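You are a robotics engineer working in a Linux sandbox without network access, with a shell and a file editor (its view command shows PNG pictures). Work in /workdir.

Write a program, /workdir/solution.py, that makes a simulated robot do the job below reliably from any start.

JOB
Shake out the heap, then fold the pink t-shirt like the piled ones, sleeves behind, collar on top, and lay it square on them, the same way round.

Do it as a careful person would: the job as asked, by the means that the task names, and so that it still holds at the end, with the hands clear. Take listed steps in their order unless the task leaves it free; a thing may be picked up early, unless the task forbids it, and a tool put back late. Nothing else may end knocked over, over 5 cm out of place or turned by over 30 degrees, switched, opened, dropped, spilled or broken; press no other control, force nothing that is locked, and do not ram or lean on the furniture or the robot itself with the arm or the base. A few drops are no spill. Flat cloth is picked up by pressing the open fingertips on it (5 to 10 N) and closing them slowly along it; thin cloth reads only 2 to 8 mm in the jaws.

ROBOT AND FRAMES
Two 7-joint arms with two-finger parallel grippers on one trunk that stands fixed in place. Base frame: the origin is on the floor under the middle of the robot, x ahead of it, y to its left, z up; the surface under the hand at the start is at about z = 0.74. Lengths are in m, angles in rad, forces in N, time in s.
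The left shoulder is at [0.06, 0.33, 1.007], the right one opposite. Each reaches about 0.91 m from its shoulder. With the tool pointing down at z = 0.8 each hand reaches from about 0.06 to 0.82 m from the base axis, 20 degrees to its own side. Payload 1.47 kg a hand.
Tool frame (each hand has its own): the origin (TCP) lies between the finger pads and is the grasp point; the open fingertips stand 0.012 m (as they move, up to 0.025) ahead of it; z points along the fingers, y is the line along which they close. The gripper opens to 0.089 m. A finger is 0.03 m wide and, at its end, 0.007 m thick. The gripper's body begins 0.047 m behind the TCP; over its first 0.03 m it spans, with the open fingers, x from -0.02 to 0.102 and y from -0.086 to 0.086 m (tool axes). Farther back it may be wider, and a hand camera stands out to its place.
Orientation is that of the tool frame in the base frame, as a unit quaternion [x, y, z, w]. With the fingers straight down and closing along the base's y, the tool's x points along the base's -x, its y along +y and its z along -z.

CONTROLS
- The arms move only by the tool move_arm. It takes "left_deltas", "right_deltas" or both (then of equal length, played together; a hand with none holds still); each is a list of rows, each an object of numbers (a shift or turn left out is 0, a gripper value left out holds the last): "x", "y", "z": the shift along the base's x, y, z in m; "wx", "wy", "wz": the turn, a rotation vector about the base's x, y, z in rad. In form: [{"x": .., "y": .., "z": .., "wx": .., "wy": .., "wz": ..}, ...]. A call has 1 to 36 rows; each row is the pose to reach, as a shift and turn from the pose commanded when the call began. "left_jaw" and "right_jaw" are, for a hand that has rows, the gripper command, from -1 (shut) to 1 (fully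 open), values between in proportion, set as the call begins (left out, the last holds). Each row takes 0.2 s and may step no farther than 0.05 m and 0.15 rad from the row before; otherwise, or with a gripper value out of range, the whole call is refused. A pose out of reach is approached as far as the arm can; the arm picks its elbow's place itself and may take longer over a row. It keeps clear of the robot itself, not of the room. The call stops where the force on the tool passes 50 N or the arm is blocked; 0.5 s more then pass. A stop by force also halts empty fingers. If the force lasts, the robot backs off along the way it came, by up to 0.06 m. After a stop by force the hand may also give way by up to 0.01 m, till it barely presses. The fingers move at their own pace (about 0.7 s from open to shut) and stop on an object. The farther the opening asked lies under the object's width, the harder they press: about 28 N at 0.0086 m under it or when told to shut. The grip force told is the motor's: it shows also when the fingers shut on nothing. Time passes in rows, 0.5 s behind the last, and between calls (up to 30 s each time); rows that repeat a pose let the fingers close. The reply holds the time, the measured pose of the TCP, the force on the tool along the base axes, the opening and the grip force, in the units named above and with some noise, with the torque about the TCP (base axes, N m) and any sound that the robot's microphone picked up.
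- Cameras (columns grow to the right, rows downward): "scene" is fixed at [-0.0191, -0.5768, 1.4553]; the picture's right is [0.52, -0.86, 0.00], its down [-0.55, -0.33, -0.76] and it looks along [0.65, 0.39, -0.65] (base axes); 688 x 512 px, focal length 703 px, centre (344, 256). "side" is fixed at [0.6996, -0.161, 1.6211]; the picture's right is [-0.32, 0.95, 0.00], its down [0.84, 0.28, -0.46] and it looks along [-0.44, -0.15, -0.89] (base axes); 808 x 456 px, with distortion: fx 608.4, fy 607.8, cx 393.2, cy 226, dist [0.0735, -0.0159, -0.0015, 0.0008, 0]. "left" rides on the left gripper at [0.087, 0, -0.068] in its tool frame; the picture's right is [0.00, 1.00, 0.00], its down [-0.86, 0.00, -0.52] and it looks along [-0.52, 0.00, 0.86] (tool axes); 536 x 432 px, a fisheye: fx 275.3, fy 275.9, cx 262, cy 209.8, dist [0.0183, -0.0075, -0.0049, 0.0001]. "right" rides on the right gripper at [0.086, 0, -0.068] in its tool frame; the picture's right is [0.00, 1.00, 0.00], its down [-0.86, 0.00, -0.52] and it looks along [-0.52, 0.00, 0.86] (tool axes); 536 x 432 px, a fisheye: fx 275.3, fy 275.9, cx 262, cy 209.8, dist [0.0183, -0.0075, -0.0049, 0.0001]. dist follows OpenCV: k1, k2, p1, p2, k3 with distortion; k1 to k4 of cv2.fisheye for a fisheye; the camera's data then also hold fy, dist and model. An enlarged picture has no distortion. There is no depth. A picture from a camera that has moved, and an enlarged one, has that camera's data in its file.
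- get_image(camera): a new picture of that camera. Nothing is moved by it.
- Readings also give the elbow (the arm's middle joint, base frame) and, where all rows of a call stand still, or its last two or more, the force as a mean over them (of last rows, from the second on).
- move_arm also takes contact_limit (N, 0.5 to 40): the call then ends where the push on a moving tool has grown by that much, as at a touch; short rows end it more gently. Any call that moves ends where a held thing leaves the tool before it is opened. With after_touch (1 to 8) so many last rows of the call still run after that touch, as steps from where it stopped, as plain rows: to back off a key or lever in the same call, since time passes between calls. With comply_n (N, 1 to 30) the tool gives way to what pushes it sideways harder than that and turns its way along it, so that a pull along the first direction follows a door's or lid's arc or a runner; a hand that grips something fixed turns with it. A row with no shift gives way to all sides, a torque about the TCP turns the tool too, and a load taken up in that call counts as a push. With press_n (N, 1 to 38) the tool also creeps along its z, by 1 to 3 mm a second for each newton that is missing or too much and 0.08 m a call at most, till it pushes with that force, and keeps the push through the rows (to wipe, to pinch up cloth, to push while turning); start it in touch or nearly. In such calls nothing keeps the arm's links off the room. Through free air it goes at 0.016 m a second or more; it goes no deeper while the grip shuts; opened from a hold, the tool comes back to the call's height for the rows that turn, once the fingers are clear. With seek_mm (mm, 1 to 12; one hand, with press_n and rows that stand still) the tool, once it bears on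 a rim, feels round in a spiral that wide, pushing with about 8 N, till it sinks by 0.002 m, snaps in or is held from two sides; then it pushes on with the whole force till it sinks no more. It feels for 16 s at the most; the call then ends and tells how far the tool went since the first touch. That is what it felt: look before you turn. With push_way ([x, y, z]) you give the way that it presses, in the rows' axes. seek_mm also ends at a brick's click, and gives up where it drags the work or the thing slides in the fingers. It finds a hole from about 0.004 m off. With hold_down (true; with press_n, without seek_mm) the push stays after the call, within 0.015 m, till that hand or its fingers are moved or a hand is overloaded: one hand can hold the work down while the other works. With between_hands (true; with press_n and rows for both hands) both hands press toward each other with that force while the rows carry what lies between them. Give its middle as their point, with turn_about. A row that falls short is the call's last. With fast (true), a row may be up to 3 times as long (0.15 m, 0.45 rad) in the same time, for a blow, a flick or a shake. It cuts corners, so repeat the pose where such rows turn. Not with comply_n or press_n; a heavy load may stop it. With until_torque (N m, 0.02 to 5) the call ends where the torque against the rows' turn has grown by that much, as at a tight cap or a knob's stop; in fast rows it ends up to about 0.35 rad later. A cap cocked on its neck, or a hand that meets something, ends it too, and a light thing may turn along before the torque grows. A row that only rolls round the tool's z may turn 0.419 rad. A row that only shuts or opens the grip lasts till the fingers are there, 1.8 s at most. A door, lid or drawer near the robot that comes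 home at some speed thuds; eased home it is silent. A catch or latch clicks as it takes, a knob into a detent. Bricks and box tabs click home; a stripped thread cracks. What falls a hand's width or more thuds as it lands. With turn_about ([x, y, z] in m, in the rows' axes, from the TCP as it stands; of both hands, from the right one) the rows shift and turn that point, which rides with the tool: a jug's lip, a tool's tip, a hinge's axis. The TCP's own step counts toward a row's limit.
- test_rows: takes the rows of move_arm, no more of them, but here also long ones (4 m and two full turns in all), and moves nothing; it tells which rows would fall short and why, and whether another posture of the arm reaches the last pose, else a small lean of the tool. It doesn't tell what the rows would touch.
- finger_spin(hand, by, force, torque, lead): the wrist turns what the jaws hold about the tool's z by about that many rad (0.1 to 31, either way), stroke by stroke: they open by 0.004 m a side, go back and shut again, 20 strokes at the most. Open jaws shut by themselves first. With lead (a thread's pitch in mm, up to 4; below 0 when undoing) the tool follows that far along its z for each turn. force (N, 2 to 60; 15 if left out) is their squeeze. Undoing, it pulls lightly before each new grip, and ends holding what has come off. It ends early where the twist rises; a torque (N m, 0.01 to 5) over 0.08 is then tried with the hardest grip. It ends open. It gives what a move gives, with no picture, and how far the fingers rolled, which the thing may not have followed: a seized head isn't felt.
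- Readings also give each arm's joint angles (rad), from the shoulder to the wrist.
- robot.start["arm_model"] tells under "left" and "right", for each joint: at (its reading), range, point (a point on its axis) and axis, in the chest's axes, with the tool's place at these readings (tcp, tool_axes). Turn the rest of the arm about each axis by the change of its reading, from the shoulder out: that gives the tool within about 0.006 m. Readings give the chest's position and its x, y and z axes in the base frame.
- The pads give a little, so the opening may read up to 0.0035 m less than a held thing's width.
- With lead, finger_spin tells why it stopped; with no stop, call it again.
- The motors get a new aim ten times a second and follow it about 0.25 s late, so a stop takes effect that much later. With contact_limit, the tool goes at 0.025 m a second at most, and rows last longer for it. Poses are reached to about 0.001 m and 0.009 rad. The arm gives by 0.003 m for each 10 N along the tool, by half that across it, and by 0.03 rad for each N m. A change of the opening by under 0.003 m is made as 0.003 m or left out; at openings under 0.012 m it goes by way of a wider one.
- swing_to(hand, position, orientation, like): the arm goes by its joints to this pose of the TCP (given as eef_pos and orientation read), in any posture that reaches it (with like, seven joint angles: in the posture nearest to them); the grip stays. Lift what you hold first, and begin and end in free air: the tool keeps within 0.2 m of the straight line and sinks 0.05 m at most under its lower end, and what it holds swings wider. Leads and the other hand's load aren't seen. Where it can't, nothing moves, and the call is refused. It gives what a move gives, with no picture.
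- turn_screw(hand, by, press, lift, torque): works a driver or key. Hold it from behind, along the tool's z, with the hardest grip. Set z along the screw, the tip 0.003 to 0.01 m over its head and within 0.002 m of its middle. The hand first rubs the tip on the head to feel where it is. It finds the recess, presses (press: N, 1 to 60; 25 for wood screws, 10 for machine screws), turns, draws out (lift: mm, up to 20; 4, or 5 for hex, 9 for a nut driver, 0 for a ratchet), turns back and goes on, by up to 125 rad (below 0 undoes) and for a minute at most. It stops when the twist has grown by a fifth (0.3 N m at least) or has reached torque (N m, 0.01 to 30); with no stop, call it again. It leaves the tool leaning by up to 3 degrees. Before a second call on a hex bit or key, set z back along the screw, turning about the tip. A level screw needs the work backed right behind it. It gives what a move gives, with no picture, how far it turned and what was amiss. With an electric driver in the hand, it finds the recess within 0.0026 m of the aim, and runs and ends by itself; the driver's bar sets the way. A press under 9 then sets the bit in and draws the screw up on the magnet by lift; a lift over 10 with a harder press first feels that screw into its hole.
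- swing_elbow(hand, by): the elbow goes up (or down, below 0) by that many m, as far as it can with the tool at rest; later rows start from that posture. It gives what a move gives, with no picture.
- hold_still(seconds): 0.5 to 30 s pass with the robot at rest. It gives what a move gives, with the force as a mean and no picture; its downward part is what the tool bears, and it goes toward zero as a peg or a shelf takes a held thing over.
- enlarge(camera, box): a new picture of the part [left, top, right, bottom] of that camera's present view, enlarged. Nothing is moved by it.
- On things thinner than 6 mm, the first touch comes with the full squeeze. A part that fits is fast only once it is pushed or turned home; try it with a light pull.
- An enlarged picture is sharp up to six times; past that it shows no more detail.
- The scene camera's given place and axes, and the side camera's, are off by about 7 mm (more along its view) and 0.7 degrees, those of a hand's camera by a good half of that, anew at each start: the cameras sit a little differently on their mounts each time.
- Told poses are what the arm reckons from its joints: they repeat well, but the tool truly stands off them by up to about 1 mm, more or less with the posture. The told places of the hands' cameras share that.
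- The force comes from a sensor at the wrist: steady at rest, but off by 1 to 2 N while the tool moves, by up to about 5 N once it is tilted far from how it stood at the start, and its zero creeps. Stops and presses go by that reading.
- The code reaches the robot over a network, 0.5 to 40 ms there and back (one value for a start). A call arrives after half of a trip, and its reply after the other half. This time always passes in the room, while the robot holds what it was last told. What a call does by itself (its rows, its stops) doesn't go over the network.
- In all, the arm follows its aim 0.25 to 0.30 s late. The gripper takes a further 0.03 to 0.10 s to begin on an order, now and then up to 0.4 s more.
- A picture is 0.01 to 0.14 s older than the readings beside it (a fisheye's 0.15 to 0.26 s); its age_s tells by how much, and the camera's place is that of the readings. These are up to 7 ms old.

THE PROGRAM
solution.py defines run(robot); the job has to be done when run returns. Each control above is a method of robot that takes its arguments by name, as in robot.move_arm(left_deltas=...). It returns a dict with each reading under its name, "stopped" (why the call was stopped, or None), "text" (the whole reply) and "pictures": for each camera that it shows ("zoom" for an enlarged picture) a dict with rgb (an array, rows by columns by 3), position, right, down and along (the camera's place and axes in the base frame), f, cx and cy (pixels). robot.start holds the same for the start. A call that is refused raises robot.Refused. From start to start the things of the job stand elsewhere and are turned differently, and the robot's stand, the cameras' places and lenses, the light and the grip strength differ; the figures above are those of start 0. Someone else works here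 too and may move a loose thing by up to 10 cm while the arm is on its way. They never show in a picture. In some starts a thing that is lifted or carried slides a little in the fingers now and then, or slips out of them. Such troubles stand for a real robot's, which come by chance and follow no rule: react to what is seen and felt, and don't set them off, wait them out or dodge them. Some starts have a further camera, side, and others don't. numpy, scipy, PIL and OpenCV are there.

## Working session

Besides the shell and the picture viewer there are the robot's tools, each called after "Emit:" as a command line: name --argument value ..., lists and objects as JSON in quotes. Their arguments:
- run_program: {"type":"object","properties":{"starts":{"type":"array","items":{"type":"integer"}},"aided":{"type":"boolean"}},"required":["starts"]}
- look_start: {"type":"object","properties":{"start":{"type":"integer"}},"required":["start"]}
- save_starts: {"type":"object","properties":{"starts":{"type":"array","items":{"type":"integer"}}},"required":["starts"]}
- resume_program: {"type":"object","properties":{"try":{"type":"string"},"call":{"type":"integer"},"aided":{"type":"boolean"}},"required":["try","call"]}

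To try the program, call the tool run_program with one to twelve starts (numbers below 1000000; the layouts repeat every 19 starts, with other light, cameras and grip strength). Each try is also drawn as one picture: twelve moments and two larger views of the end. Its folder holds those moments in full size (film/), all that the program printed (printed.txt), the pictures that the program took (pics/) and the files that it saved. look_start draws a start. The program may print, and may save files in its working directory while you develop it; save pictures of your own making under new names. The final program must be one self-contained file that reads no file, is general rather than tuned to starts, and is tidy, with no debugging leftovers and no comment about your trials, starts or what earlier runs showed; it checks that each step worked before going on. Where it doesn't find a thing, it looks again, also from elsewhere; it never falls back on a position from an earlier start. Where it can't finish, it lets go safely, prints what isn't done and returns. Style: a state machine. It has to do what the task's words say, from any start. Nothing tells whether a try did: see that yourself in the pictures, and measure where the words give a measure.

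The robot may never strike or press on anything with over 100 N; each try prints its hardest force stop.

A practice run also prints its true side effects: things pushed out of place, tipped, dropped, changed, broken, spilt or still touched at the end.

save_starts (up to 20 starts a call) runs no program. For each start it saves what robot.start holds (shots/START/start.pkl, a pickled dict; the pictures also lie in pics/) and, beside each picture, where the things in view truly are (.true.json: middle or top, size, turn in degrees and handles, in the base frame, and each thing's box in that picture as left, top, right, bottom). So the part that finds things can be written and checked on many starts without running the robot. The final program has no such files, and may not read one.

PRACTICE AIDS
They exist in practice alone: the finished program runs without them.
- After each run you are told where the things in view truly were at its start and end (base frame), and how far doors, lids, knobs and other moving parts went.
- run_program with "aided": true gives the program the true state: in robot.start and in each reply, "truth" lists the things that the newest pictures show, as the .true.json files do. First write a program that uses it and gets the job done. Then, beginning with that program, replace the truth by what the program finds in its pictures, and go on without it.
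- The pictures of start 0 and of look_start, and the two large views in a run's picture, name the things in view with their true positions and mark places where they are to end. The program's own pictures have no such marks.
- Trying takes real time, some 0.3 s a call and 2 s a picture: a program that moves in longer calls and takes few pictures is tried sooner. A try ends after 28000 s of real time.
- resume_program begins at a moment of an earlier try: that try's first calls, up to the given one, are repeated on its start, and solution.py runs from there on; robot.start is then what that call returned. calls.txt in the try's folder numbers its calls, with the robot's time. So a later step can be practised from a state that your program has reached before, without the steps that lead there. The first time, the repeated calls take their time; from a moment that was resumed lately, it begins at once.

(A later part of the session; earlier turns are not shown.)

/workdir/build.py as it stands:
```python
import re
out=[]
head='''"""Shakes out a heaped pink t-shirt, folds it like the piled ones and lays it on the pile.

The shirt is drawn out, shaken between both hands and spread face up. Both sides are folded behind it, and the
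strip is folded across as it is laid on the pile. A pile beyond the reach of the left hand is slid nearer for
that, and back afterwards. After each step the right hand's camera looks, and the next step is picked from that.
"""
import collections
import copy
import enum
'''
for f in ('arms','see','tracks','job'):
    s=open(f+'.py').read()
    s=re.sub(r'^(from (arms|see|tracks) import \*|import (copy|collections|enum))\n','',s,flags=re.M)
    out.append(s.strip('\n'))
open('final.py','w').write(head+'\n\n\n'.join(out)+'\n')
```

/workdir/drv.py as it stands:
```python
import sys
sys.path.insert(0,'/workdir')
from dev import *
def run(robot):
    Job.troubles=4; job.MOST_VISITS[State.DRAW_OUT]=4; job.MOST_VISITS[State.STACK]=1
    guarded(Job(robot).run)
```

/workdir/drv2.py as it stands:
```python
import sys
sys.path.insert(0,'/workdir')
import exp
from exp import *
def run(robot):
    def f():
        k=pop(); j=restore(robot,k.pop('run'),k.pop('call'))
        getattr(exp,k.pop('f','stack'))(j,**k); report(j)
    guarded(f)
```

```bash
cd /workdir && ls && wc -l arms.py see.py tracks.py job.py drv.py drv2.py build.py && cat job.py
```

```text
__pycache__
acts.py
arms.py
build.py
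dev.py
drv.py
drv2.py
exp.py
feas.py
feas2.py
feas3.py
final.py
folds.py
iksim.py
job.py
kin.py
last.py
lib0.py
old
oz.py
pics
pk.py
queue.json
runs
see.py
sh.py
shots
solution.py
start0
summ.py
t1.py
t2.py
t3.py
t4.py
t5.py
t6.py
t7.py
t8.py
tops.py
tracks.py
v
vis.py
  535 arms.py
  198 see.py
  136 tracks.py
  506 job.py
    6 drv.py
    9 drv2.py
   17 build.py
 1407 total
from tracks import *
import collections
import enum

# ---------------------------------------------------------------- the job

State = enum.Enum("State", "SURVEY ASSESS DRAW_OUT SHAKE_OUT SPREAD TURN_OVER FOLD_SIDE FETCH_PILE STACK "
                           "CHECK RETURN_PILE DONE")
MOST_VISITS = {State.SURVEY: 4, State.ASSESS: 70, State.RETURN_PILE: 14, State.FOLD_SIDE: 16, State.STACK: 5}
FOLD_STATIONS = np.linspace(-0.27, 0.08, 15)


class Job:
    """Each state's method does one step and returns the next state."""

    def __init__(self, robot):
        self.room = Room()
        self.arms = Arms(robot, self.room)
        self.visits = collections.Counter()
        self.home = None            # where the pile belongs
        self.fetched = False        # whether the pile has been slid away from there
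        self.dock = None            # where it is to stand while it is loaded
        self.places = None          # where the shirt may be spread, the best first
        self.packet = None          # the box of the shirt, once it lies neatly on the pile
        self.fault = None           # what was not neat about it at the last check
        self.expected = None        # where to look for the shirt first
        self.cloth = None           # the shirt as it was last seen
        self.shaken = False
        self.lays = 0               # two-hand lays since the shirt was last drawn out
        self.shakes = 0
        self.held = None            # the ends of the last shake

    def run(self):
        state = State.SURVEY
        while state is not State.DONE:
            self.visits[state] += 1
            if self.visits[state] > MOST_VISITS.get(state, 12):
                return self.give_up(state)
            try:
                state = getattr(self, state.name.lower())()
            except Trouble as trouble:
                print(f"{state.name}: {trouble}")
                self.let_go()
                state = State.ASSESS if self.home else State.SURVEY
        print(f"Not done: the pink t-shirt lies on the pile, but {self.fault}." if self.fault
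              else "The pink t-shirt lies folded on the pile.")

    # ------------------------------------------------------------ looking

    def wide_view(self, hand, y, height=0.004):
        """A top view of the table round y from the hand's whole picture."""
        self.arms.travel({hand: pose_at((0.4, y), 0.46, lean=(0.35, 0))}, gap=0, rest=2)
        picture = self.arms.call("get_image", camera=hand)["pictures"][hand]
        return TopView(picture, (0.55, y), np.array([0.45, 0.8]), height, 0.003)

    def close_view(self, point, distance):
        """An enlarged picture from the right hand's camera above the point, or slantwise if that is out of reach."""
        point = np.array([max(point[0], 0.33), max(point[1], self.room.right + 0.14)])
        outward = unit(bearing("right", point))
        for slant in np.arange(0, 0.75, 0.05):
            pose = pose_at(point - distance * math.sin(slant) * outward, distance * math.cos(slant),
                           lean=slant * outward + [0.25, 0])
            pose = shifted(pose, -rotation_of(pose).apply(CAMERA))
            if self.room.fit("right", pose[None])[0][0]:
                break
        self.arms.travel({"right": pose}, rest=2)
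        return self.arms.call("enlarge", camera="right", box=[110, 0, 420, 252])["pictures"]["zoom"]

    def find(self, colour, guess, height, distance):
        """The garment of that colour, seen whole from above: at the guess, or wherever a wider look shows it."""
        places = [max(-0.5, self.room.right + 0.25), 0.15]
        for _ in range(5):
            if guess is None:
                view = self.wide_view("right", places[0], height)
                places.reverse()
            else:
                view = TopView(self.close_view(guess, distance), guess, 0.42, height)
            patch = view.patch(getattr(view, colour))
            if patch and patch.whole and guess is not None:
                return patch
            guess = patch and patch.box(unit(0)).middle
            distance = min(distance + 0.05, 0.66)
        raise Trouble(f"no {colour} shirt is seen whole")

    def find_cloth(self):
        self.cloth = self.find("pink", self.expected, 0.004, 0.57)
        self.expected = self.cloth.box(unit(0)).middle
        return self.cloth

    def find_pile(self, guess):
        """Measures the bare pile. Its rounded rim shows a little less than it is."""
        box = self.find("teal", guess, self.room.pile_height - 0.005, 0.45).folded_box()
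        if box is None:
            raise Trouble("the pile's print is not seen")
        self.room.pile = Box(box.middle, box.way, box.length + 0.01, box.width + 0.008)
        return self.room.pile

    def watch_pile(self):
        """Measures the pile again. If someone has moved it, it belongs where it stands now."""
        before, pile = self.room.pile, self.find_pile(self.room.pile.middle)
        if math.hypot(pile.length - before.length, pile.width - before.width) > 0.015:
            self.room.pile = before         # a part of it is hidden
        elif pile.offset_from(before) > 0.025 and not self.fetched:
            self.home, self.dock, self.places = pile, self.dock_plan()[1], None

    def find_packet(self, guess):
        return self.find("pink", guess, self.room.pile_height + 0.018, 0.45)

    def feel_down(self, pose, to):
        """Lowers the right hand from the pose till it touches; returns the pose there."""
        self.arms.move({"right": pose}, step=0.03)
        if not self.arms.move({"right": np.r_[pose[:2], to, pose[3:]]}, step=0.01, contact_limit=4):
            raise Trouble("the hand touched nothing")
        return self.arms.pose("right")

    # ------------------------------------------------------------ planning

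    def push_plan(self, cost, leans, suits=lambda end, arc: True):
        """The cheapest arc along which the right hand can slide the pile: its track, and the pile at its end."""
        pile = self.room.pile
        ranked = sorted((cost(pile.slid(*arc)) + 0.02 * arc[1] + 0.02 * abs(arc[2]), arc) for arc in ARCS)
        for price, arc in ranked:
            track = push_way(self.room, pile, arc, leans) if price < np.inf else None
            if track is not None and suits(pile.slid(*arc), arc):
                return track, pile.slid(*arc)
        raise Trouble("the pile cannot be slid that way")

    def dock_plan(self, strip=None):
        """How to slide the pile to where both hands work well over it; no track if they already do."""
        room, pile = self.room, self.room.pile
        if loading_cost(room, pile) < (0.3 if self.fetched else 0.11):
            return None, pile

        def cost(box):
            (x, y), angle = box.middle, heading(box.way)
            if not (-0.36 < y < min(room.left - 0.43, -0.1) and abs(angle) < 0.45) or (strip and box.gap_to(strip) < 0.02):
                return np.inf
            reach = max(distance_from("left", box.middle) - 0.755, 0)
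            return abs(y + 0.25) + 3 * reach + 0.7 * max(0.44 - x, 0) + 0.2 * abs(angle + 0.08)

        def suits(end, arc):
            side, length, turn = arc
            askew = Box(end.middle, unit(heading(end.way) + 0.07), end.length, end.width)
            return (push_way(room, end, (side + np.pi, length, -turn), LOADED_LEANS) is not None
                    and loading_cost(room, askew) < 0.25)

        return self.push_plan(cost, BARE_LEANS, suits)

    def can_fold_at(self, middle, way):
        """Whether a shirt there points about as the pile will, and leaves room for it once it is a strip."""
        return (-0.35 < heading(way) < 0.6
                and Box(middle, way, SHIRT_LENGTH, self.dock.width).gap_to(self.dock) > 0.025)

    def work_places(self):
        """Where the spread shirt may lie, as (cost, box); places where it can be folded first."""
        room, places = self.room, []
        for angle, y, spare in itertools.product(np.radians(np.arange(-180, 180, 10)), np.arange(-0.2, 0.24, 0.02),
                                                 (0.003, 0.025)):
            way = unit(angle)
            x = max(room.near + spare, 0.25) + SHIRT_LENGTH / 2 * abs(way[0]) + 0.14 * way[1] ** 2 + 0.08 * abs(way[1])
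            box = Box((x, y), way, SHIRT_LENGTH, BODY_WIDTH)
            sleeves = Box(box.at(0.1), way, 0.14, SHIRT_SPAN)
            if (room.on_table(box.corners(), -0.02) and box.corners()[:, 1].max() < room.left
                    and min(box.gap_to(room.pile), sleeves.gap_to(room.pile) + 0.02) > 0.035):
                cost = 0.3 * (1 - way[0]) + 0.15 * (spare < 0.01) + 0.2 * abs(y - self.dock.middle[1] - 0.3)
                foldable = -0.2 < angle < 0.4 and self.can_fold_at(box.at(0, -0.015), way)
                places.append((cost + (self.folding_cost(box) if foldable else 3.5), box))
        return best_first(places)

    def folding_cost(self, box):
        """How awkward the side folds are for the arms if the shirt lands there a little askew."""
        cost = 0
        for side in (1, -1):
            askew = Box(box.middle, unit(heading(box.way) - side * 0.06), box.length, box.width)
            points = np.array([askew.at(s, side * 0.08) for s in (-0.2, 0.18)])
            plans = self.room.plans([track[:8:3] for track in tuck_tracks(points, -side * across(askew.way))])
            cost += plans[0][0] if plans else 1.5
        return cost

    def lay_plans(self, points, outward, by_hem):
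        """Plans for laying the shirt at the best places: by its hem, or turned over by its shoulders."""
        self.places = self.places or self.work_places()
        found, tried = [], collections.Counter()
        for cost, box in self.places:
            angle = round(heading(box.way), 2)
            tried[angle] += 1
            if found and cost > found[0][0] + 0.1 or len(found) == 4:
                break
            if tried[angle] <= 3:
                end, way = (box.at(-0.2), -box.way) if by_hem else (box.at(0.18), box.way)
                plans = self.room.plans(lay_tracks(points, outward, end, way, not by_hem))
                found = best_first(found + [(cost + 0.3 * price, plan) for price, plan in plans[:1]])
        return found

    def overhangs(self, frame):
        """By how much the shirt's left (1) and right (-1) edges lie outside the wanted strip, along its length."""
        right, left = self.cloth.sides(frame, FOLD_STATIONS)
        half = self.room.pile.width / 2 + np.polyval(STRIP_TAPER, FOLD_STATIONS)
        return {1: left - half, -1: -right - half}

    def side_to_fold(self, frame):
        """Which side of the shirt is to be folded, 1 for the left, -1 the right or 0; None if one is too narrow."""
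        over = self.overhangs(frame)
        if min(over[1].min(), over[-1].min()) < -0.036:
            return None
        side = max(over, key=lambda side: over[side].max())
        return side if over[side].max() > 0.022 or (over[1] + over[-1]).max() > 0.024 else 0

    # ------------------------------------------------------------ states

    def survey(self):
        """Finds the table's edges and the pile, and feels how high that is."""
        room, y = self.room, min(self.arms.pose("right")[1], -0.3)
        for _ in range(3):
            room.right = y - 0.2
            view = self.wide_view("right", y, 0.0)
            edge, pile = view.side_edge(), view.patch(view.teal)
            if edge and y - 0.7 < edge[0] < y:
                break
            y = pile.middle[1] + 0.05 if pile and pile.middle[1] < y - 0.1 else y + 0.08
        else:
            raise Trouble("the table's right edge is not seen")
        room.right, room.near = edge[0], max(edge[1], 0.18)
        heap = view.patch(view.pink)
        self.expected = heap and heap.middle
        edge = self.wide_view("left", 0.3, 0.0).side_edge()
        if edge is None or edge[0] < room.right + 0.8:
            raise Trouble("the table's left edge is not seen")
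        room.left = edge[0]
        spot = pile.middle if pile else self.find("teal", None, 0.04, 0.45).middle
        above, _ = room.settle({"right": pose_at(spot, 0.15, bearing("right", spot))})
        self.arms.travel(above, gap=0)
        room.pile_height = self.feel_down(raised(above, -0.06)["right"], TABLE_Z)[2] - TABLE_Z
        self.arms.move(above)
        if self.find_pile(spot).distance(spot) > 0 or room.pile_height < 0.01:
            raise Trouble("the pile was not under the hand")
        self.dock = self.dock_plan()[1]
        self.home = room.pile
        return State.ASSESS

    def assess(self):
        """Looks at the shirt and picks the step that it needs."""
        cloth = self.find_cloth()
        gaps = self.room.pile.distance(cloth.points)
        if np.mean(gaps == 0) > 0.6 and self.shaken:
            return State.CHECK
        self.packet = None
        if np.mean(gaps == 0) > 0.1:
            return State.DRAW_OUT
        frame = cloth.front() if self.shaken else None
        if frame:
            side = self.side_to_fold(frame)
            if side == 0:
                return State.FETCH_PILE
            if side and (not cloth.hems() or self.can_fold_at(frame.at(-0.08), frame.way)):
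                return State.FOLD_SIDE
        if self.fetched:
            return State.RETURN_PILE if gaps.min() > 0.07 else State.DRAW_OUT
        hems = [frame for seam, frame in cloth.hems() if seam > 0.04]
        if hems and self.shaken and self.lays < 5:
            long = np.ptp(hems[0].local(cloth.points)[0]) > 0.41
            return State.TURN_OVER if long and cloth.star() is None else State.SPREAD
        if self.shakes < 3 and self.visits[State.DRAW_OUT] and self.ends_to_shake() is not None:
            return State.SHAKE_OUT
        return State.DRAW_OUT

    def middle_y(self, half):
        """The y nearest to the robot's middle with half a width of free table on both sides."""
        return min(max(self.room.pile.corners()[:, 1].max() + half, 0), self.room.left - 0.27)

    def draw_out(self):
        """Lifts the heap by one corner, shakes it and draws it out into a line beside the pile."""
        room, tips = self.room, self.cloth.tips()
        point, inward = self.cloth.inside(tips[(self.visits[State.DRAW_OUT] - 1) // 3 % min(len(tips), 2)])
        height = room.pile_height * (room.pile.distance(point) < 0.02)
        end, line, length = np.array([max(0.42, room.near + 0.2), self.middle_y(0.3) + 0.21]), unit(np.pi / 2), 0.5
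        if end[1] - 0.47 < room.pile.corners()[:, 1].max():
            end, line, length = np.array([max(0.28, room.near + 0.05), min(room.left - 0.12, 0.2)]), unit(np.pi), 0.42
        plans = [plan for spin in (0, np.pi / 2) for plan in
                 room.plans([line_track(point, inward, heading(inward) + spin, height, end, line, length)])]
        way = self.arms.take(best_first(plans), slack=0.03)
        self.arms.carry(*way[:3])
        self.arms.shake(way[2], 1)
        self.expected, self.lays, self.shakes, self.held = end - 0.21 * line, 0, 0, None
        self.arms.carry(*way[3:-1])
        self.arms.release(way[-1])
        return State.ASSESS

    def ends_to_shake(self):
        """Two corners about as far apart as the sleeves, other than the two that were held last."""
        tips = self.cloth.tips()[:5]
        pairs = [np.array(pair) for pair in itertools.combinations(tips, 2) if norm(pair[0] - pair[1]) > 0.33]
        if self.held is not None:
            pairs = [pair for pair in pairs
                     if np.linalg.norm(pair[:, None] - self.held, axis=2).min(1).max() > 0.1]
        return max(pairs, key=lambda pair: norm(pair[0] - pair[1]), default=None)

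    def shake_out(self):
        """Takes both ends, stretches and shakes the shirt between them and lays it down hem first."""
        self.shakes += 1
        points = np.array([self.cloth.inside(tip)[0] for tip in self.ends_to_shake()])
        end = np.array([max(0.66, self.room.near + 0.41), self.middle_y(0.27)])
        line = heading(points[0] - points[1])
        plans = [plan for spin in (0, np.pi / 2) for plan in self.room.plans(sleeve_tracks(points, line + spin, end))]
        way = self.arms.take(best_first(plans), slack=0.02)
        self.expected = end - [0.17, 0]
        self.arms.carry(*way[:2])

        def apart(station, by):
            return {hand: shifted(station[hand], (0, side * by / 2, 0)) for hand, side in zip(HANDS, (1, -1))}

        span = way[1]["left"][1] - way[1]["right"][1]
        self.arms.move(apart(way[1], max(0.5 - span, 0.01)), step=0.005, contact_limit=4)
        more = self.arms.pose("left")[1] - self.arms.pose("right")[1] - span - 0.015
        way, _ = self.room.settle_way([apart(station, more) for station in way[1:]])
        self.arms.carry(way[0])
        self.arms.shake(way[0], 2)
        self.arms.carry(*way[1:-1])
        self.arms.release(way[-1])
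        self.shaken, self.held = True, np.array([way[-1][hand][:2] for hand in HANDS])
        return State.ASSESS

    def lay(self, plans, gap):
        self.lays += 1
        way = self.arms.take(plans, gap)
        self.expected = np.mean([way[-4][hand][:2] for hand in HANDS], axis=0)
        self.arms.carry(*way[:3])
        self.arms.shake(way[2], 1)
        self.arms.carry(*way[3:-1])
        self.arms.release(way[-1])
        self.held = None
        return State.ASSESS

    def spread(self):
        """Takes the hem by its corners and lays the shirt out flat where it can be folded."""
        self.watch_pile()
        hem = self.cloth.hems()[0][1]
        points = np.array([hem.at(0.018, side * (hem.width / 2 - 0.018)) for side in (1, -1)])
        return self.lay(self.lay_plans(points, -hem.way, True), 0.035)

    def turn_over(self):
        """Takes a shirt that lies face down by its shoulders and lays it face up."""
        hem = self.cloth.hems()[0][1]
        points = np.array([hem.at(self.cloth.ends(hem, t)[1] - 0.02, t) for t in (0.105, -0.105)])
        return self.lay(self.lay_plans(points, hem.way, False), 0.03)

    def fold_side(self):
        """Folds one side with its sleeve behind the body."""
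        frame = self.cloth.front()
        side = self.side_to_fold(frame)
        other = self.overhangs(frame)[-side]
        line = np.array(STRIP_TAPER) + [0, self.room.pile.width / 2]
        if other.max() > 0.03:
            line[1] -= UNROLL
        else:
            line += [0, FOLD_INSET] - np.polyfit(FOLD_STATIONS, other + UNROLL, 1) / 2
        first, last = self.cloth.ends(frame, side * line[1])
        first += max(self.room.near - frame.at(first, side * line[1])[0], 0)
        points = np.array([frame.at(s, side * np.polyval(line, s)) for s in (first + 0.018, last - 0.02)])
        way = self.arms.take(self.room.plans(tuck_tracks(points, -side * across(frame.way))))
        self.arms.carry(*way[:3], step=0.035)
        self.arms.carry(*way[3:-2], step=0.025)
        self.arms.release(*way[-2:], gap=0.025)
        return State.ASSESS

    def push(self, track):
        """Slides the pile along the track with the open fingers just above the table."""
        above, _ = self.room.settle({"right": shifted(track[0], (0, 0, 0.12))})
        self.arms.travel(above)
        if not self.arms.prepare([{"right": shifted(pose, (0, 0, 0.02))} for pose in track]):
            raise Trouble("the arm cannot follow the push")
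        touch = self.feel_down(shifted(track[0], (0, 0, 0.06)), TABLE_Z - 0.03)
        if touch[2] > TABLE_Z + 0.005:
            raise Trouble("the fingers met something above the table")
        stations = [{"right": np.r_[pose[:2], touch[2] + 0.0025, pose[3:]]} for pose in track]
        if self.arms.move(*stations, step=0.012, contact_limit=20):
            raise Trouble("the pile does not slide")
        self.arms.move(self.room.settle(raised(stations[-1], 0.13))[0])

    def fetch_pile(self):
        """Slides the pile into the reach of both hands, if it lies beyond."""
        strip = self.cloth.box(self.cloth.front().way)
        self.watch_pile()
        track, dock = self.dock_plan(strip)
        if track is None:
            return State.STACK
        self.fetched = True
        try:
            self.push(track)
        finally:
            self.find_pile(dock.middle)
        return State.STACK if loading_cost(self.room, self.room.pile) < 0.3 else State.ASSESS

    def stack(self):
        """Folds the strip across as it is lifted, and lays it on the pile."""
        cloth, pile = self.find_cloth(), self.room.pile
        front = cloth.front()
        if front is None:
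            raise Trouble("the strip has come apart")
        right, left = cloth.sides(front, FOLD_STATIONS)
        slope, offset = np.polyfit(FOLD_STATIONS, (right + left) / 2, 1)
        frame = Box(front.at(0, offset), unit(heading(front.way) + slope), 0, 0)
        fold = frame.local(cloth.outline)[0].max() - pile.length
        (right,), (left,) = cloth.sides(frame, [fold])
        points = np.array([frame.at(fold, (right + left) / 2 + t) for t in (GRIP, -GRIP)])
        tracks = [stack_tracks(points, frame.way, pile, self.room.pile_height, tilt) for tilt in STACK_TILTS]
        plans = [*filter(None, (self.room.plan(HANDS, pair) for pair in tracks)), *self.room.plans(tracks[1])]
        way = self.arms.take(plans, 0.04, force=9, least=0.0043)
        self.arms.carry(*way[:2], step=0.035)
        self.expected = pile.middle
        self.arms.carry(*way[2:4], step=0.03, turn=0.1, rest=3)
        self.arms.carry(*way[4:-2], step=0.025)
        self.arms.release(*way[-2:], gap=0.025)
        return State.CHECK

    def misfit(self, packet):
        """By how much the packet's edges miss the pile's: collar, fold, left, right; above 0 where it sticks out."""
        pile = self.room.pile
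        s, t = pile.local(packet.outline)
        return np.array([s.max(), -s.min(), t.max(), -t.min()]) - np.repeat([pile.length, pile.width], 2) / 2

    def fault_of(self, packet):
        """What is not neat about the shirt on the pile, or None."""
        pile, box, misfit = self.room.pile, packet.folded_box(), self.misfit(packet)
        if box is None or box.way @ pile.way < math.cos(0.2):
            return "its print does not show the way that the pile's does"
        if np.abs(np.r_[misfit, misfit.reshape(2, 2).sum(1)]).max() > 0.023:
            return "it does not fit the pile's edges"
        s, t = pile.local(packet.star()[0])
        if abs(t) > 0.02 or pile.length / 2 + misfit[0] - s < 0.11:
            return "its collar does not show in the middle"
        sides = np.abs(packet.sides(box, np.linspace(-0.085, 0.075, 17)))
        if (sides.max(1) - np.median(sides, axis=1)).max() > 0.014 or packet.area < 0.82 * box.length * box.width:
            return "it is not square"
        bare = packet.view.patch(packet.view.teal & ~packet.mask, 0.0005)
        if bare and box.distance(bare.points).max() > 0.03:
            return "it does not cover the pile"
        return None

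    def check(self):
        """Judges the shirt on the pile. One that is not neat is taken off and begun again, while tries are left."""
        self.cloth, self.packet = self.find_packet(self.room.pile.middle), None
        self.fault = self.fault_of(self.cloth)
        if self.fault and self.visits[State.STACK] < MOST_VISITS[State.STACK]:
            print(f"The shirt is taken off the pile again: {self.fault}.")
            return State.DRAW_OUT
        self.packet = self.cloth.folded_box() or self.room.pile
        return State.RETURN_PILE if self.fetched else State.DONE

    def return_pile(self):
        """Slides the pile toward its own place. Under the shirt it is followed by the shirt's outline."""
        if not self.packet:
            self.watch_pile()
        pile = self.room.pile
        track, end = self.push_plan(self.home.offset_from, LOADED_LEANS)
        try:
            self.push(track)
        finally:
            if self.packet:
                self.expected, after = end.middle, self.find_packet(end.middle).folded_box()
                self.room.pile = pile.carried(self.packet, after) if after else end
            else:
                self.find_pile(end.middle)
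        pile = self.room.pile
        self.fetched = norm(pile.middle - self.home.middle) > 0.02 or pile.way @ self.home.way < math.cos(0.25)
        return State.CHECK if self.packet else State.ASSESS

    # ------------------------------------------------------------ ending

    def let_go(self):
        """Lowers what the hands hold to just above the pile's height, opens them and lifts them clear."""
        arms, floor = self.arms, TABLE_Z + self.room.pile_height + 0.05

        def lower():
            if any(map(arms.holds, HANDS)):
                shut = {hand: np.r_[pose[:2], min(pose[2], floor), pose[3:]]
                        for hand, pose in arms.poses().items() if arms.gap(hand) < 0.02}
                arms.move(self.room.settle(shut)[0])

        def part():
            arms.stay(HANDS, 3, gaps={hand: max(arms.gap(hand), 0.04) for hand in HANDS})

        def lift():
            arms.move({hand: np.r_[pose[:2], max(pose[2], floor + 0.05), pose[3:]] for hand, pose in arms.poses().items()})

        for step in (lower, part, lift):
            try:
                step()
            except Trouble as trouble:
                print(f"While letting go: {trouble}")

    def give_up(self, state):
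        """Puts the pile back if it can, and tells what is not done."""
        try:
            if self.fetched:
                self.return_pile()
        except Trouble as trouble:
            print(f"While putting the pile back: {trouble}")
        self.let_go()
        print(f"Not done: {state.name} failed too often.",
              "" if self.packet else "The pink t-shirt does not lie neatly on the pile.",
              "The pile is not back in its place." if self.fetched else "")


def run(robot):
    Job(robot).run()
```

```bash
cd /workdir && cat arms.py
```

```text
import itertools
import math

import cv2
import numpy as np
from scipy import ndimage
from scipy.spatial.transform import Rotation

HANDS = ("left", "right")
OTHER = {"left": "right", "right": "left"}
SHOULDER = {"left": np.array([0.06, 0.33, 1.007]), "right": np.array([0.06, -0.33, 1.007])}
TABLE_Z = 0.74
TIP = 0.025                 # the shut fingertips stand this far ahead of the TCP
FULL_GAP = 0.0888
FINGER_WIDTH = 0.03
CAMERA = (0.087, 0, -0.093)               # a hand's camera, in tool axes from the fingertips
UPPER_ARM, FOREARM = 0.2977, 0.351
REACH = 0.628               # shoulder to wrist, a little short of the stretched arm
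CLEAR = 0.012               # least room between the two arms
ELBOW_ROOM = 0.115          # the elbow's housing reaches this far to the right of its joint

# Balls that enclose a hand, in tool axes from the fingertips: x, y, z, radius.
HAND_BALLS = np.array([
    [0, 0, -0.03, 0.026], [0, 0.035, -0.075, 0.028], [0, -0.035, -0.075, 0.028],
    [0, 0.025, -0.125, 0.045], [0, -0.025, -0.125, 0.045], [0.087, 0, -0.093, 0.027],
    [0.06, 0, -0.125, 0.02], [-0.04, 0, -0.125, 0.025], [0, 0, -0.17, 0.052],
    [0, 0, -0.22, 0.056], [0, 0, -0.275, 0.056]])
ELBOW = len(HAND_BALLS) + 5
RADII = np.r_[HAND_BALLS[:, 3], 0.07, 0.07, 0.075, 0.075, 0.08, 0.08, 0.08, 0.08, 0.085, 0.075]
LEANS = np.array([(x, y) for x in np.arange(-10, 11) for y in np.arange(-10, 11)
                  if math.hypot(x, y) <= 10.5]) * 0.15


class Trouble(Exception):
    """A step did not work; the state machine lets go and looks again."""


# ---------------------------------------------------------------- geometry
# A pose is [x, y, z, lean x, lean y, spin]: the place of the fingertips, the way and angle
# by which the fingers point off the vertical, and the heading of the camera's side.
# A station is a dict of poses by hand; a track is one hand's list of wished poses.

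def wrap(angle):
    return (angle + np.pi) % (2 * np.pi) - np.pi


def unit(angle):
    return np.array([math.cos(angle), math.sin(angle)])


def heading(v):
    return math.atan2(v[1], v[0])


def norm(v):
    return float(np.linalg.norm(v))


def normed(v):
    return np.asarray(v) / max(norm(v), 1e-9)


def across(v):
    return np.array([-v[1], v[0]])


def bearing(hand, point):
    return heading(np.asarray(point)[:2] - SHOULDER[hand][:2])


def distance_from(hand, point):
    return norm(np.asarray(point)[:2] - SHOULDER[hand][:2])


def tilt_of(lean):
    lean = np.asarray(lean)
    return Rotation.from_rotvec(np.stack([lean[..., 1], -lean[..., 0], 0 * lean[..., 0]], -1))


def rotation_of(pose):
    spin = pose[..., 5]
    upright = Rotation.from_quat(np.stack([np.cos(spin / 2), np.sin(spin / 2), 0 * spin, 0 * spin], -1))
    return tilt_of(pose[..., 3:5]) * upright


def tcp_of(pose):
    return pose[..., :3] - rotation_of(pose).apply([0, 0, TIP])


def pose_at(point, height, spin=0.0, lean=(0, 0)):
    return np.r_[point[:2], TABLE_Z + height, lean, spin]


def shifted(pose, by):
    return pose + np.r_[by, 0, 0, 0]


def raised(station, by):
    return {hand: shifted(pose, (0, 0, by)) for hand, pose in station.items()}


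def backed(station, height):
    """The station drawn back along the fingers till it is that much higher."""
    tools = {hand: rotation_of(pose).apply([0, 0, 1.0]) for hand, pose in station.items()}
    return {hand: shifted(pose, height * tools[hand] / tools[hand][2]) for hand, pose in station.items()}


def widened(station, by):
    """The station with its two hands that much farther apart."""
    return {hand: shifted(pose, np.r_[by / 2 * normed((pose - station[OTHER[hand]])[:2]), 0])
            for hand, pose in station.items()}


def span_of(station):
    return norm((station["left"] - station["right"])[:2]) if len(station) == 2 else np.inf


class Box:
    """A level rectangle. Places on it are (s, t): from its middle along its way and to the left."""

    def __init__(self, middle, way, length, width):
        self.middle, self.way, self.length, self.width = np.asarray(middle), way, length, width

    def at(self, s, t=0.0):
        return self.middle + s * self.way + t * across(self.way)

    def local(self, points):
        return (points - self.middle) @ self.way, (points - self.middle) @ across(self.way)

    def distance(self, points):
        s, t = self.local(points)
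        return np.hypot(np.maximum(np.abs(s) - self.length / 2, 0), np.maximum(np.abs(t) - self.width / 2, 0))

    def corners(self):
        signs = np.array([[1, 1], [1, -1], [-1, -1], [-1, 1]]) / 2
        return self.middle + signs @ np.array([self.length * self.way, self.width * across(self.way)])

    def gap_to(self, other):
        return min(a.distance(np.vstack([b.corners(), b.middle])).min() for a, b in ((self, other), (other, self)))

    def slid(self, side, length, turn):
        """The box after an arc that sets out by the angle side off its way."""
        start = heading(self.way)
        chord = length * np.sinc(turn / (2 * np.pi)) * unit(start + side + turn / 2)
        return Box(self.middle + chord, unit(start + turn), self.length, self.width)

    def carried(self, before, after):
        """The box after it has gone along with another."""
        turn = heading(after.way) - heading(before.way)
        return Box(after.at(*before.local(self.middle)), unit(heading(self.way) + turn), self.length, self.width)

    def offset_from(self, other):
        return norm(self.middle - other.middle) + 0.1 * norm(self.way - other.way)


# ---------------------------------------------------------------- planning

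def arm_balls(hand, poses):
    """Balls round hand and arm, elbow up, and the stretch from shoulder to wrist, for each pose."""
    axes = rotation_of(poses).as_matrix()
    centres = poses[:, None, :3] + np.einsum("nij,mj->nmi", axes, HAND_BALLS[:, :3])
    tool = axes[:, :, 2]
    top = poses[:, :3] - (0.247 + TIP) * tool - SHOULDER[hand]
    offset = np.cross(tool, np.cross([0, 0, 1.0], top))
    wrist = top - 0.076 * offset / np.linalg.norm(offset, axis=1, keepdims=True)
    stretch = np.linalg.norm(wrist, axis=1, keepdims=True)
    line = wrist / stretch
    span = np.minimum(stretch, UPPER_ARM + FOREARM)
    foot = (UPPER_ARM ** 2 - FOREARM ** 2 + span ** 2) / (2 * span)
    upward = np.array([0, 0, 1.0]) - line * line[:, 2:]
    upward /= np.linalg.norm(upward, axis=1, keepdims=True)
    elbow = foot * line + np.sqrt(np.maximum(UPPER_ARM ** 2 - foot ** 2, 0)) * upward
    links = [wrist + (elbow - wrist) * k for k in np.linspace(0, 1, 6)] + [elbow * k for k in (0.7, 0.35, 0)]
    links.append(elbow * 0 + [0, 0, -0.12])
    centres = np.concatenate([centres, np.stack(links, 1) + SHOULDER[hand]], 1)
    return centres, stretch[:, 0]


def room_between(left, right):
    """Least distance between the arms' balls; the leading axes broadcast."""
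    square = ((left ** 2).sum(-1)[..., :, None] + (right ** 2).sum(-1)[..., None, :]
              - 2 * left @ np.swapaxes(right, -1, -2))
    return (np.sqrt(np.maximum(square, 0)) - RADII[:, None] - RADII).min((-1, -2))


def best_first(options):
    return sorted(options, key=lambda option: option[0])


def wound(hand, track):
    """The track with its spins wound to the middle of the last joint's range, and what that costs."""
    off = track[:, 5] - np.array([bearing(hand, pose) for pose in track])
    turns = round((off.max() + off.min()) / (4 * np.pi)) * 2 * np.pi
    worst = np.abs(off - turns).max()
    if worst > 2.85:
        raise Trouble("the wrist does not turn that far")
    return track - [0, 0, 0, 0, 0, turns], 0.25 * max(worst - 1.5, 0) ** 2


class Room:
    """What is known of table and pile, and poses that keep clear of them. A wall may stand at the right."""

    def __init__(self):
        self.near, self.right, self.left = 0.2, -np.inf, np.inf
        self.pile, self.pile_height = None, 0.0

    def parks(self):
        return {"left": pose_at((0.36, 0.40), 0.31), "right": pose_at((0.36, max(-0.46, self.right + 0.2)), 0.31)}

    def on_table(self, points, margin):
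        x, y = np.atleast_2d(points).T
        return bool(np.all((x > self.near + margin) & (y > self.right + margin) & (y < self.left - margin)))

    def off_wall(self, centres):
        return (centres[..., 1] - RADII).min(-1) - self.right

    def fit(self, hand, poses, mind_pile=True):
        """Which of the poses the arm reaches with nothing but its fingers touching; its balls; its stretch."""
        centres, stretch = arm_balls(hand, poses)
        body, heights = centres[:, 1:], centres[:, 1:, 2] - TABLE_Z
        good = ((stretch < REACH) & (stretch > 0.17) & (self.off_wall(centres) > 0.005)
                & ((heights - RADII[1:]).min(1) > np.minimum(poses[:, 2] - TABLE_Z, 0.05) + 0.012))
        if self.pile and mind_pile:
            gaps = np.hypot(self.pile.distance(body[..., :2]), np.maximum(heights - self.pile_height, 0))
            good &= (gaps > RADII[1:] - 0.01).all(1)
        return good, centres, stretch

    def lean_options(self, hand, wish, pinching, before, count=45):
        """The fitting leans nearest to the wish. A pinch leans only so that both fingers touch alike."""
        if pinching:
            leans = np.arange(-0.8, 0.81, 0.05)[:, None] * unit(wish[5])
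        else:
            leans = wish[3:5] + np.vstack([LEANS, LEANS / 3])
        poses = np.tile(wish, (len(leans), 1))
        poses[:, 3:5] = leans
        good, centres, stretch = self.fit(hand, poses)
        good &= np.hypot(*leans.T) < 1.6
        cost = ((leans - wish[3:5]) ** 2).sum(1) + 200 * np.maximum(stretch - REACH + 0.015, 0) ** 2
        if before:
            cost += 0.3 * ((leans - before[hand][3:5]) ** 2).sum(1)
        order = np.flatnonzero(good)[np.argsort(cost[good])]
        if len(order) == 0:
            raise Trouble("a place is out of reach")
        if len(order) > count:
            order = np.r_[order[:10], order[10:(count - 10) * 8:8]]
        return poses[order], centres[order], cost[order]

    def settle(self, wishes, pinching=False, before=None):
        """A station at the wished places that is in reach and keeps the arms apart, and its cost."""
        options = {hand: self.lean_options(hand, wish, pinching, before) for hand, wish in wishes.items()}
        if len(options) == 1:
            (hand, (poses, _, cost)), = options.items()
            return {hand: poses[0]}, cost[0]
        (left, left_balls, left_cost), (right, right_balls, right_cost) = (options[hand] for hand in HANDS)
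        if room_between(left_balls[0], right_balls[0]) > CLEAR + 0.025:
            return {"left": left[0], "right": right[0]}, left_cost[0] + right_cost[0]
        room = room_between(left_balls[:, None], right_balls[None])
        cost = left_cost[:, None] + right_cost + 600 * np.maximum(CLEAR + 0.025 - room, 0) ** 2
        cost[room < CLEAR + 0.01] = np.inf
        i, j = np.unravel_index(np.argmin(cost), cost.shape)
        if np.isinf(cost[i, j]):
            raise Trouble("the arms would meet")
        return {"left": left[i], "right": right[j]}, cost[i, j]

    def settle_way(self, wishes, before=None):
        way, total = [], 0.0
        for wish in wishes:
            before, cost = self.settle(wish, before=before)
            way.append(before)
            total += cost
        return way, total / len(way)

    def plan(self, hands, tracks):
        """How the hands pinch at the head of their tracks and follow them: (cost, [above, pinch, ...]) or None."""
        if any(distance_from(hand, pose) > 0.9 for hand, track in zip(hands, tracks) for pose in track):
            return None
        try:
            tracks, costs = zip(*map(wound, hands, tracks))
            wishes = [dict(zip(hands, poses)) for poses in zip(*tracks)]
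            pinch, pinch_cost = self.settle(wishes[0], pinching=True)
            above, _ = self.settle(raised(widened(pinch, 0.08) if span_of(pinch) < 0.15 else pinch, 0.09))
            way, way_cost = self.settle_way(wishes[1:], pinch)
        except Trouble:
            return None
        return pinch_cost + way_cost + sum(costs), [above, pinch, *way]

    def plans(self, tracks):
        """The plans for all ways of giving the tracks to the hands and of turning their cameras, the best first."""
        plans = [self.plan(hands, [np.array(track) + [0, 0, 0, 0, 0, flip] for track, flip in zip(tracks, flips)])
                 for hands in itertools.permutations(HANDS, len(tracks))
                 for flips in itertools.product((0, np.pi), repeat=len(tracks))]
        return best_first(filter(None, plans))


# ---------------------------------------------------------------- moving

def rows_through(stations, step, turn):
    """Evenly paced poses along the stations (an array: station, hand, pose), the first left out."""
    tcps = tcp_of(stations.reshape(-1, 6)).reshape(*stations.shape[:2], 3)
    shifts = np.linalg.norm(np.diff(tcps, axis=0), axis=2)
    turns = np.linalg.norm(np.diff(stations[..., 3:], axis=0), axis=2) * (1 + 0.3 * np.hypot(*stations[..., 3:5].T).max())
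    clock = np.r_[0, np.cumsum(np.maximum(shifts / step, turns / turn).max(1) + 1e-6)]
    times = np.linspace(0, clock[-1], math.ceil(clock[-1]) + 1)[1:]
    flat = stations.reshape(len(stations), -1)
    return np.stack([np.interp(times, clock, column) for column in flat.T], 1).reshape(len(times), -1, 6)


def unwound(rotations):
    """Rotation vectors that grow steadily from nothing, also past half a turn."""
    quats = rotations.as_quat()
    before = np.vstack([[0, 0, 0, 1], quats[:-1]])
    quats *= np.cumprod(np.copysign(1, (quats * before).sum(1)))[:, None]
    sines = np.linalg.norm(quats[:, :3], axis=1, keepdims=True) + 1e-12
    return quats[:, :3] / sines * 2 * np.arctan2(sines, quats[:, 3:])


class Joints:
    """Foretells one arm's postures: its controller follows the tool with the least motion of the joints."""

    def __init__(self, start, hand):
        model, chest = start["arm_model"][hand], np.array(start["chest axes"])
        self.zero, self.ranges = np.array(model["at"]), np.array(model["range"])
        self.points = np.array([*model["point"], model["tcp"]]) @ chest + start["chest position"]
        self.axes = np.array([*model["axis"], *model["tool_axes"]]) @ chest

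    def frames(self, angles):
        """The joints' points with the TCP, and their axes with the tool's."""
        points, axes = self.points.copy(), self.axes.copy()
        turns = Rotation.from_rotvec(self.axes[:7] * (angles - self.zero)[:, None]).as_matrix()
        for k in reversed(range(7)):
            points[k:] = (points[k:] - points[k]) @ turns[k].T + points[k]
            axes[k:] = axes[k:] @ turns[k].T
        return points, axes

    def solve(self, angles, pose, twist=None):
        """The nearby posture for the pose; if asked, with the upper arm at that twist."""
        tcp, rotation = tcp_of(pose), rotation_of(pose)
        for _ in range(2):
            points, axes = self.frames(angles)
            miss = np.r_[tcp - points[7], (rotation * Rotation.from_matrix(axes[7:])).as_rotvec()]
            rates = np.vstack([np.cross(axes[:7], points[7] - points[:7]).T, axes[:7].T])
            if twist is not None:
                miss, rates = np.r_[miss, 0.3 * (twist - angles[2])], np.vstack([rates, 0.3 * np.eye(7)[2]])
            angles = angles + rates.T @ np.linalg.solve(rates @ rates.T + 1e-4 * np.eye(len(miss)), miss)
        return angles

    def elbows(self, angles, poses):
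        elbows = []
        for pose in poses:
            angles = self.solve(angles, pose)
            elbows.append(self.frames(angles)[0][3])
        return np.array(elbows)

    def allow(self, postures):
        """Whether each posture lies near the one before and within the joints' ranges."""
        return all(np.abs(posture - before).max() < 0.9 and (posture > self.ranges[:, 0] + 0.05).all()
                   and (posture < self.ranges[:, 1] - 0.05).all() for before, posture in zip(postures, postures[1:]))

    def twisting(self, angles, pose, twist):
        """Postures by which the upper arm comes to that twist with the tool at rest."""
        postures = [angles]
        for step in np.linspace(angles[2], twist, 3 * math.ceil(abs(twist - angles[2]) / 0.5) + 1)[1:]:
            postures.append(self.solve(postures[-1], pose, step))
        return postures[::3]


class Arms:
    """Moves both arms through stations."""

    def __init__(self, robot, room):
        self.robot, self.room = robot, room
        self.readings = dict(robot.start)
        self.joints = {hand: Joints(robot.start, hand) for hand in HANDS}

    def call(self, name, **arguments):
        try:
            reply = getattr(self.robot, name)(**arguments)
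        except self.robot.Refused as refusal:
            raise Trouble(f"{name} was refused: {refusal}")
        self.readings.update(reply)
        return reply

    def gap(self, hand):
        return self.readings[hand + "_finger_gap"]

    def holds(self, hand):
        return 0.001 < self.gap(hand) < 0.02

    def pose(self, hand):
        rotation = Rotation.from_quat(self.readings[hand + "_orientation"])
        tool = rotation.apply([0, 0, 1.0])
        tip = self.readings[hand + "_eef_pos"] + TIP * tool
        lean = normed(tool[:2]) * math.atan2(math.hypot(tool[0], tool[1]), -tool[2])
        spin = heading((tilt_of(lean).inv() * rotation).apply([1.0, 0, 0]))
        last_joint = self.readings[hand + "_joint angles"][6] * (1 if hand == "left" else -1)
        rough = bearing(hand, tip - 0.25 * tool) + last_joint
        return np.r_[tip, lean, rough + wrap(spin - rough)]

    def poses(self, hands=HANDS):
        return {hand: self.pose(hand) for hand in hands}

    def table_of(self, stations):
        """The present poses and the stations as an array; a hand that a station leaves out stays."""
        now, table = self.poses(), []
        for station in [{}, *stations]:
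            now = {**now, **station}
            table.append([now[hand] for hand in HANDS])
        return np.array(table)

    def is_clear(self, rows, margin):
        """Whether the rows keep the arms apart and off the wall, or at least no closer than they are."""
        rows = np.concatenate([self.table_of([]), rows])
        left, right = (arm_balls(hand, rows[:, i])[0] for i, hand in enumerate(HANDS))
        spare = np.minimum(room_between(left, right) - CLEAR, self.room.off_wall(right))
        return spare.min() > min(margin, spare[0] - 0.003)

    def deltas(self, rows, hands):
        arguments = {}
        for hand in hands:
            now, poses = self.pose(hand), rows[:, HANDS.index(hand)]
            turns = unwound(rotation_of(poses) * rotation_of(now).inv())
            arguments[hand + "_deltas"] = [dict(zip(("x", "y", "z", "wx", "wy", "wz"), map(float, row)))
                                           for row in np.c_[tcp_of(poses) - tcp_of(now), turns]]
        return arguments

    def mind_elbow(self, hand, poses):
        """Twists the arm, if need be, so that its elbow stays up and off the wall along the poses. Tells if it will."""
        joints, pose = self.joints[hand], self.pose(hand)
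        angles, upright = np.array(self.readings[hand + "_joint angles"]), arm_balls(hand, poses)[0][:, ELBOW]
        limit = min(self.room.right + ELBOW_ROOM, joints.frames(angles)[0][3, 1] - 0.003)
        options = []
        for twist in (angles[2], 0, 0.5, -0.5, 1, -1):
            postures = joints.twisting(angles, pose, twist)
            elbows = joints.elbows(postures[-1], poses)
            stray = np.linalg.norm(elbows - upright, axis=1).max()
            cost = (max(stray - 0.14, 0) + 10 * max(self.room.right + ELBOW_ROOM + 0.02 - elbows[:, 1].min(), 0)
                    + 0.02 * (len(postures) > 1))
            if elbows[:, 1].min() > limit and joints.allow(postures):
                options.append((cost, postures[1:]))
                if cost <= 0.02:
                    break
        try:
            for posture in best_first(options)[0][1] if options else ():
                self.call("swing_to", hand=hand, position=tcp_of(pose).tolist(),
                          orientation=rotation_of(pose).as_quat().tolist(), like=posture.tolist())
        except Trouble:
            return joints.elbows(np.array(self.readings[hand + "_joint angles"]), poses)[:, 1].min() > limit
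        return bool(options)

    def prepare(self, stations):
        """Whether the arms can go through the stations; sets their elbows for that."""
        rows = rows_through(self.table_of(stations), 0.05, 0.15)
        steps = rows[::-math.ceil(len(rows) / 36)][::-1]
        return (self.is_clear(rows, 0) and all(self.mind_elbow(hand, rows[:, i]) for i, hand in enumerate(HANDS))
                and "fall short" not in self.call("test_rows", **self.deltas(steps, HANDS))["text"])

    def play(self, rows, hands, gaps=None, **options):
        """Plays the rows. Returns whether a wanted touch ended them; other stops are Trouble."""
        if not self.is_clear(rows, -0.008):
            raise Trouble("the way is not clear")
        jaws = {hand + "_jaw": min(2 * gap / FULL_GAP - 1, 1.0) for hand, gap in (gaps or {}).items()}
        for part in np.array_split(rows, math.ceil(len(rows) / 36)):
            stopped = self.call("move_arm", **self.deltas(part, hands), **jaws, **options)["stopped"]
            if stopped and "contact_limit" in options:
                return True
            if stopped:
                raise Trouble(stopped)
            for hand in hands:
                miss = norm(self.pose(hand)[:3] - part[-1, HANDS.index(hand), :3])
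                if miss > 0.02 and "press_n" not in options:
                    raise Trouble(f"the {hand} arm fell short by {miss:.3f} m")
        return False

    def move(self, *stations, step=0.047, turn=0.14, rest=0, **options):
        rows = rows_through(self.table_of(stations), step, turn)
        rows = np.concatenate([rows] + [rows[-1:]] * rest)
        return self.play(rows, [hand for hand in HANDS if any(hand in station for station in stations)], **options)

    def stay(self, hands, count=1, **options):
        self.move(self.poses(hands), rest=count - 1, **options)

    def travel(self, goal, gap=FULL_GAP, rest=0):
        """Takes empty hands to the goal, and one that it leaves out to its parking place."""
        parks = self.room.parks()
        gaps, goal = dict.fromkeys(goal, gap), {**parks, **goal}
        ways = [[goal]] + [[{hand: goal[hand]}, goal] for hand in HANDS]
        ways += [[{hand: parks[hand]}, {OTHER[hand]: goal[OTHER[hand]]}, goal] for hand in HANDS] + [[parks, goal]]
        for way in ways:
            if self.prepare(way):
                return self.move(*way, step=0.09, turn=0.3, rest=rest, gaps=gaps, fast=True)
        raise Trouble("the arms block each other's way")

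    def take(self, plans, gap=0.035, slack=0.01, force=7, least=0.0):
        """Pinches the cloth by the first plan that the arms can follow. Returns the rest of that plan.

        A pinch that reads less than least has missed some layers and is made again.
        """
        for _, (above, pinch, *way) in plans[:5]:
            self.travel(above, gap)
            if self.prepare([pinch, *way]):
                break
        else:
            raise Trouble("the arms cannot follow any plan")
        pile, top = self.room.pile, TABLE_Z + self.room.pile_height
        for pose in pinch.values():
            if pile.distance(pose[:2]) < 0.04:
                slack = max(slack, top + 0.012 - pose[2])
        for attempt in range(3):
            if attempt:
                self.stay(pinch, gaps=dict.fromkeys(pinch, gap))
            self.move(backed(pinch, slack), step=0.03)
            self.stay(pinch, 2 + round(slack / 0.0032), press_n=force + attempt)
            self.stay(pinch, gaps=dict.fromkeys(pinch, 0), press_n=force + attempt)
            if min(map(self.gap, pinch)) >= least:
                break
        self.check_hold(pinch)
        return way

    def check_hold(self, hands):
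        if not all(self.holds(hand) for hand in hands):
            raise Trouble("a hand holds no cloth")

    def carry(self, *stations, **options):
        self.move(*stations, **options)
        self.check_hold(stations[-1])

    def shake(self, high, count):
        """Flicks the hanging cloth down and up."""
        low = raised(high, -0.08)
        self.play(self.table_of([low, low, high, high] * count)[1:], list(high), fast=True)
        self.check_hold(high)

    def release(self, *exits, gap=0.028):
        self.stay(exits[0], gaps=dict.fromkeys(exits[0], gap))
        self.move(*exits)
```

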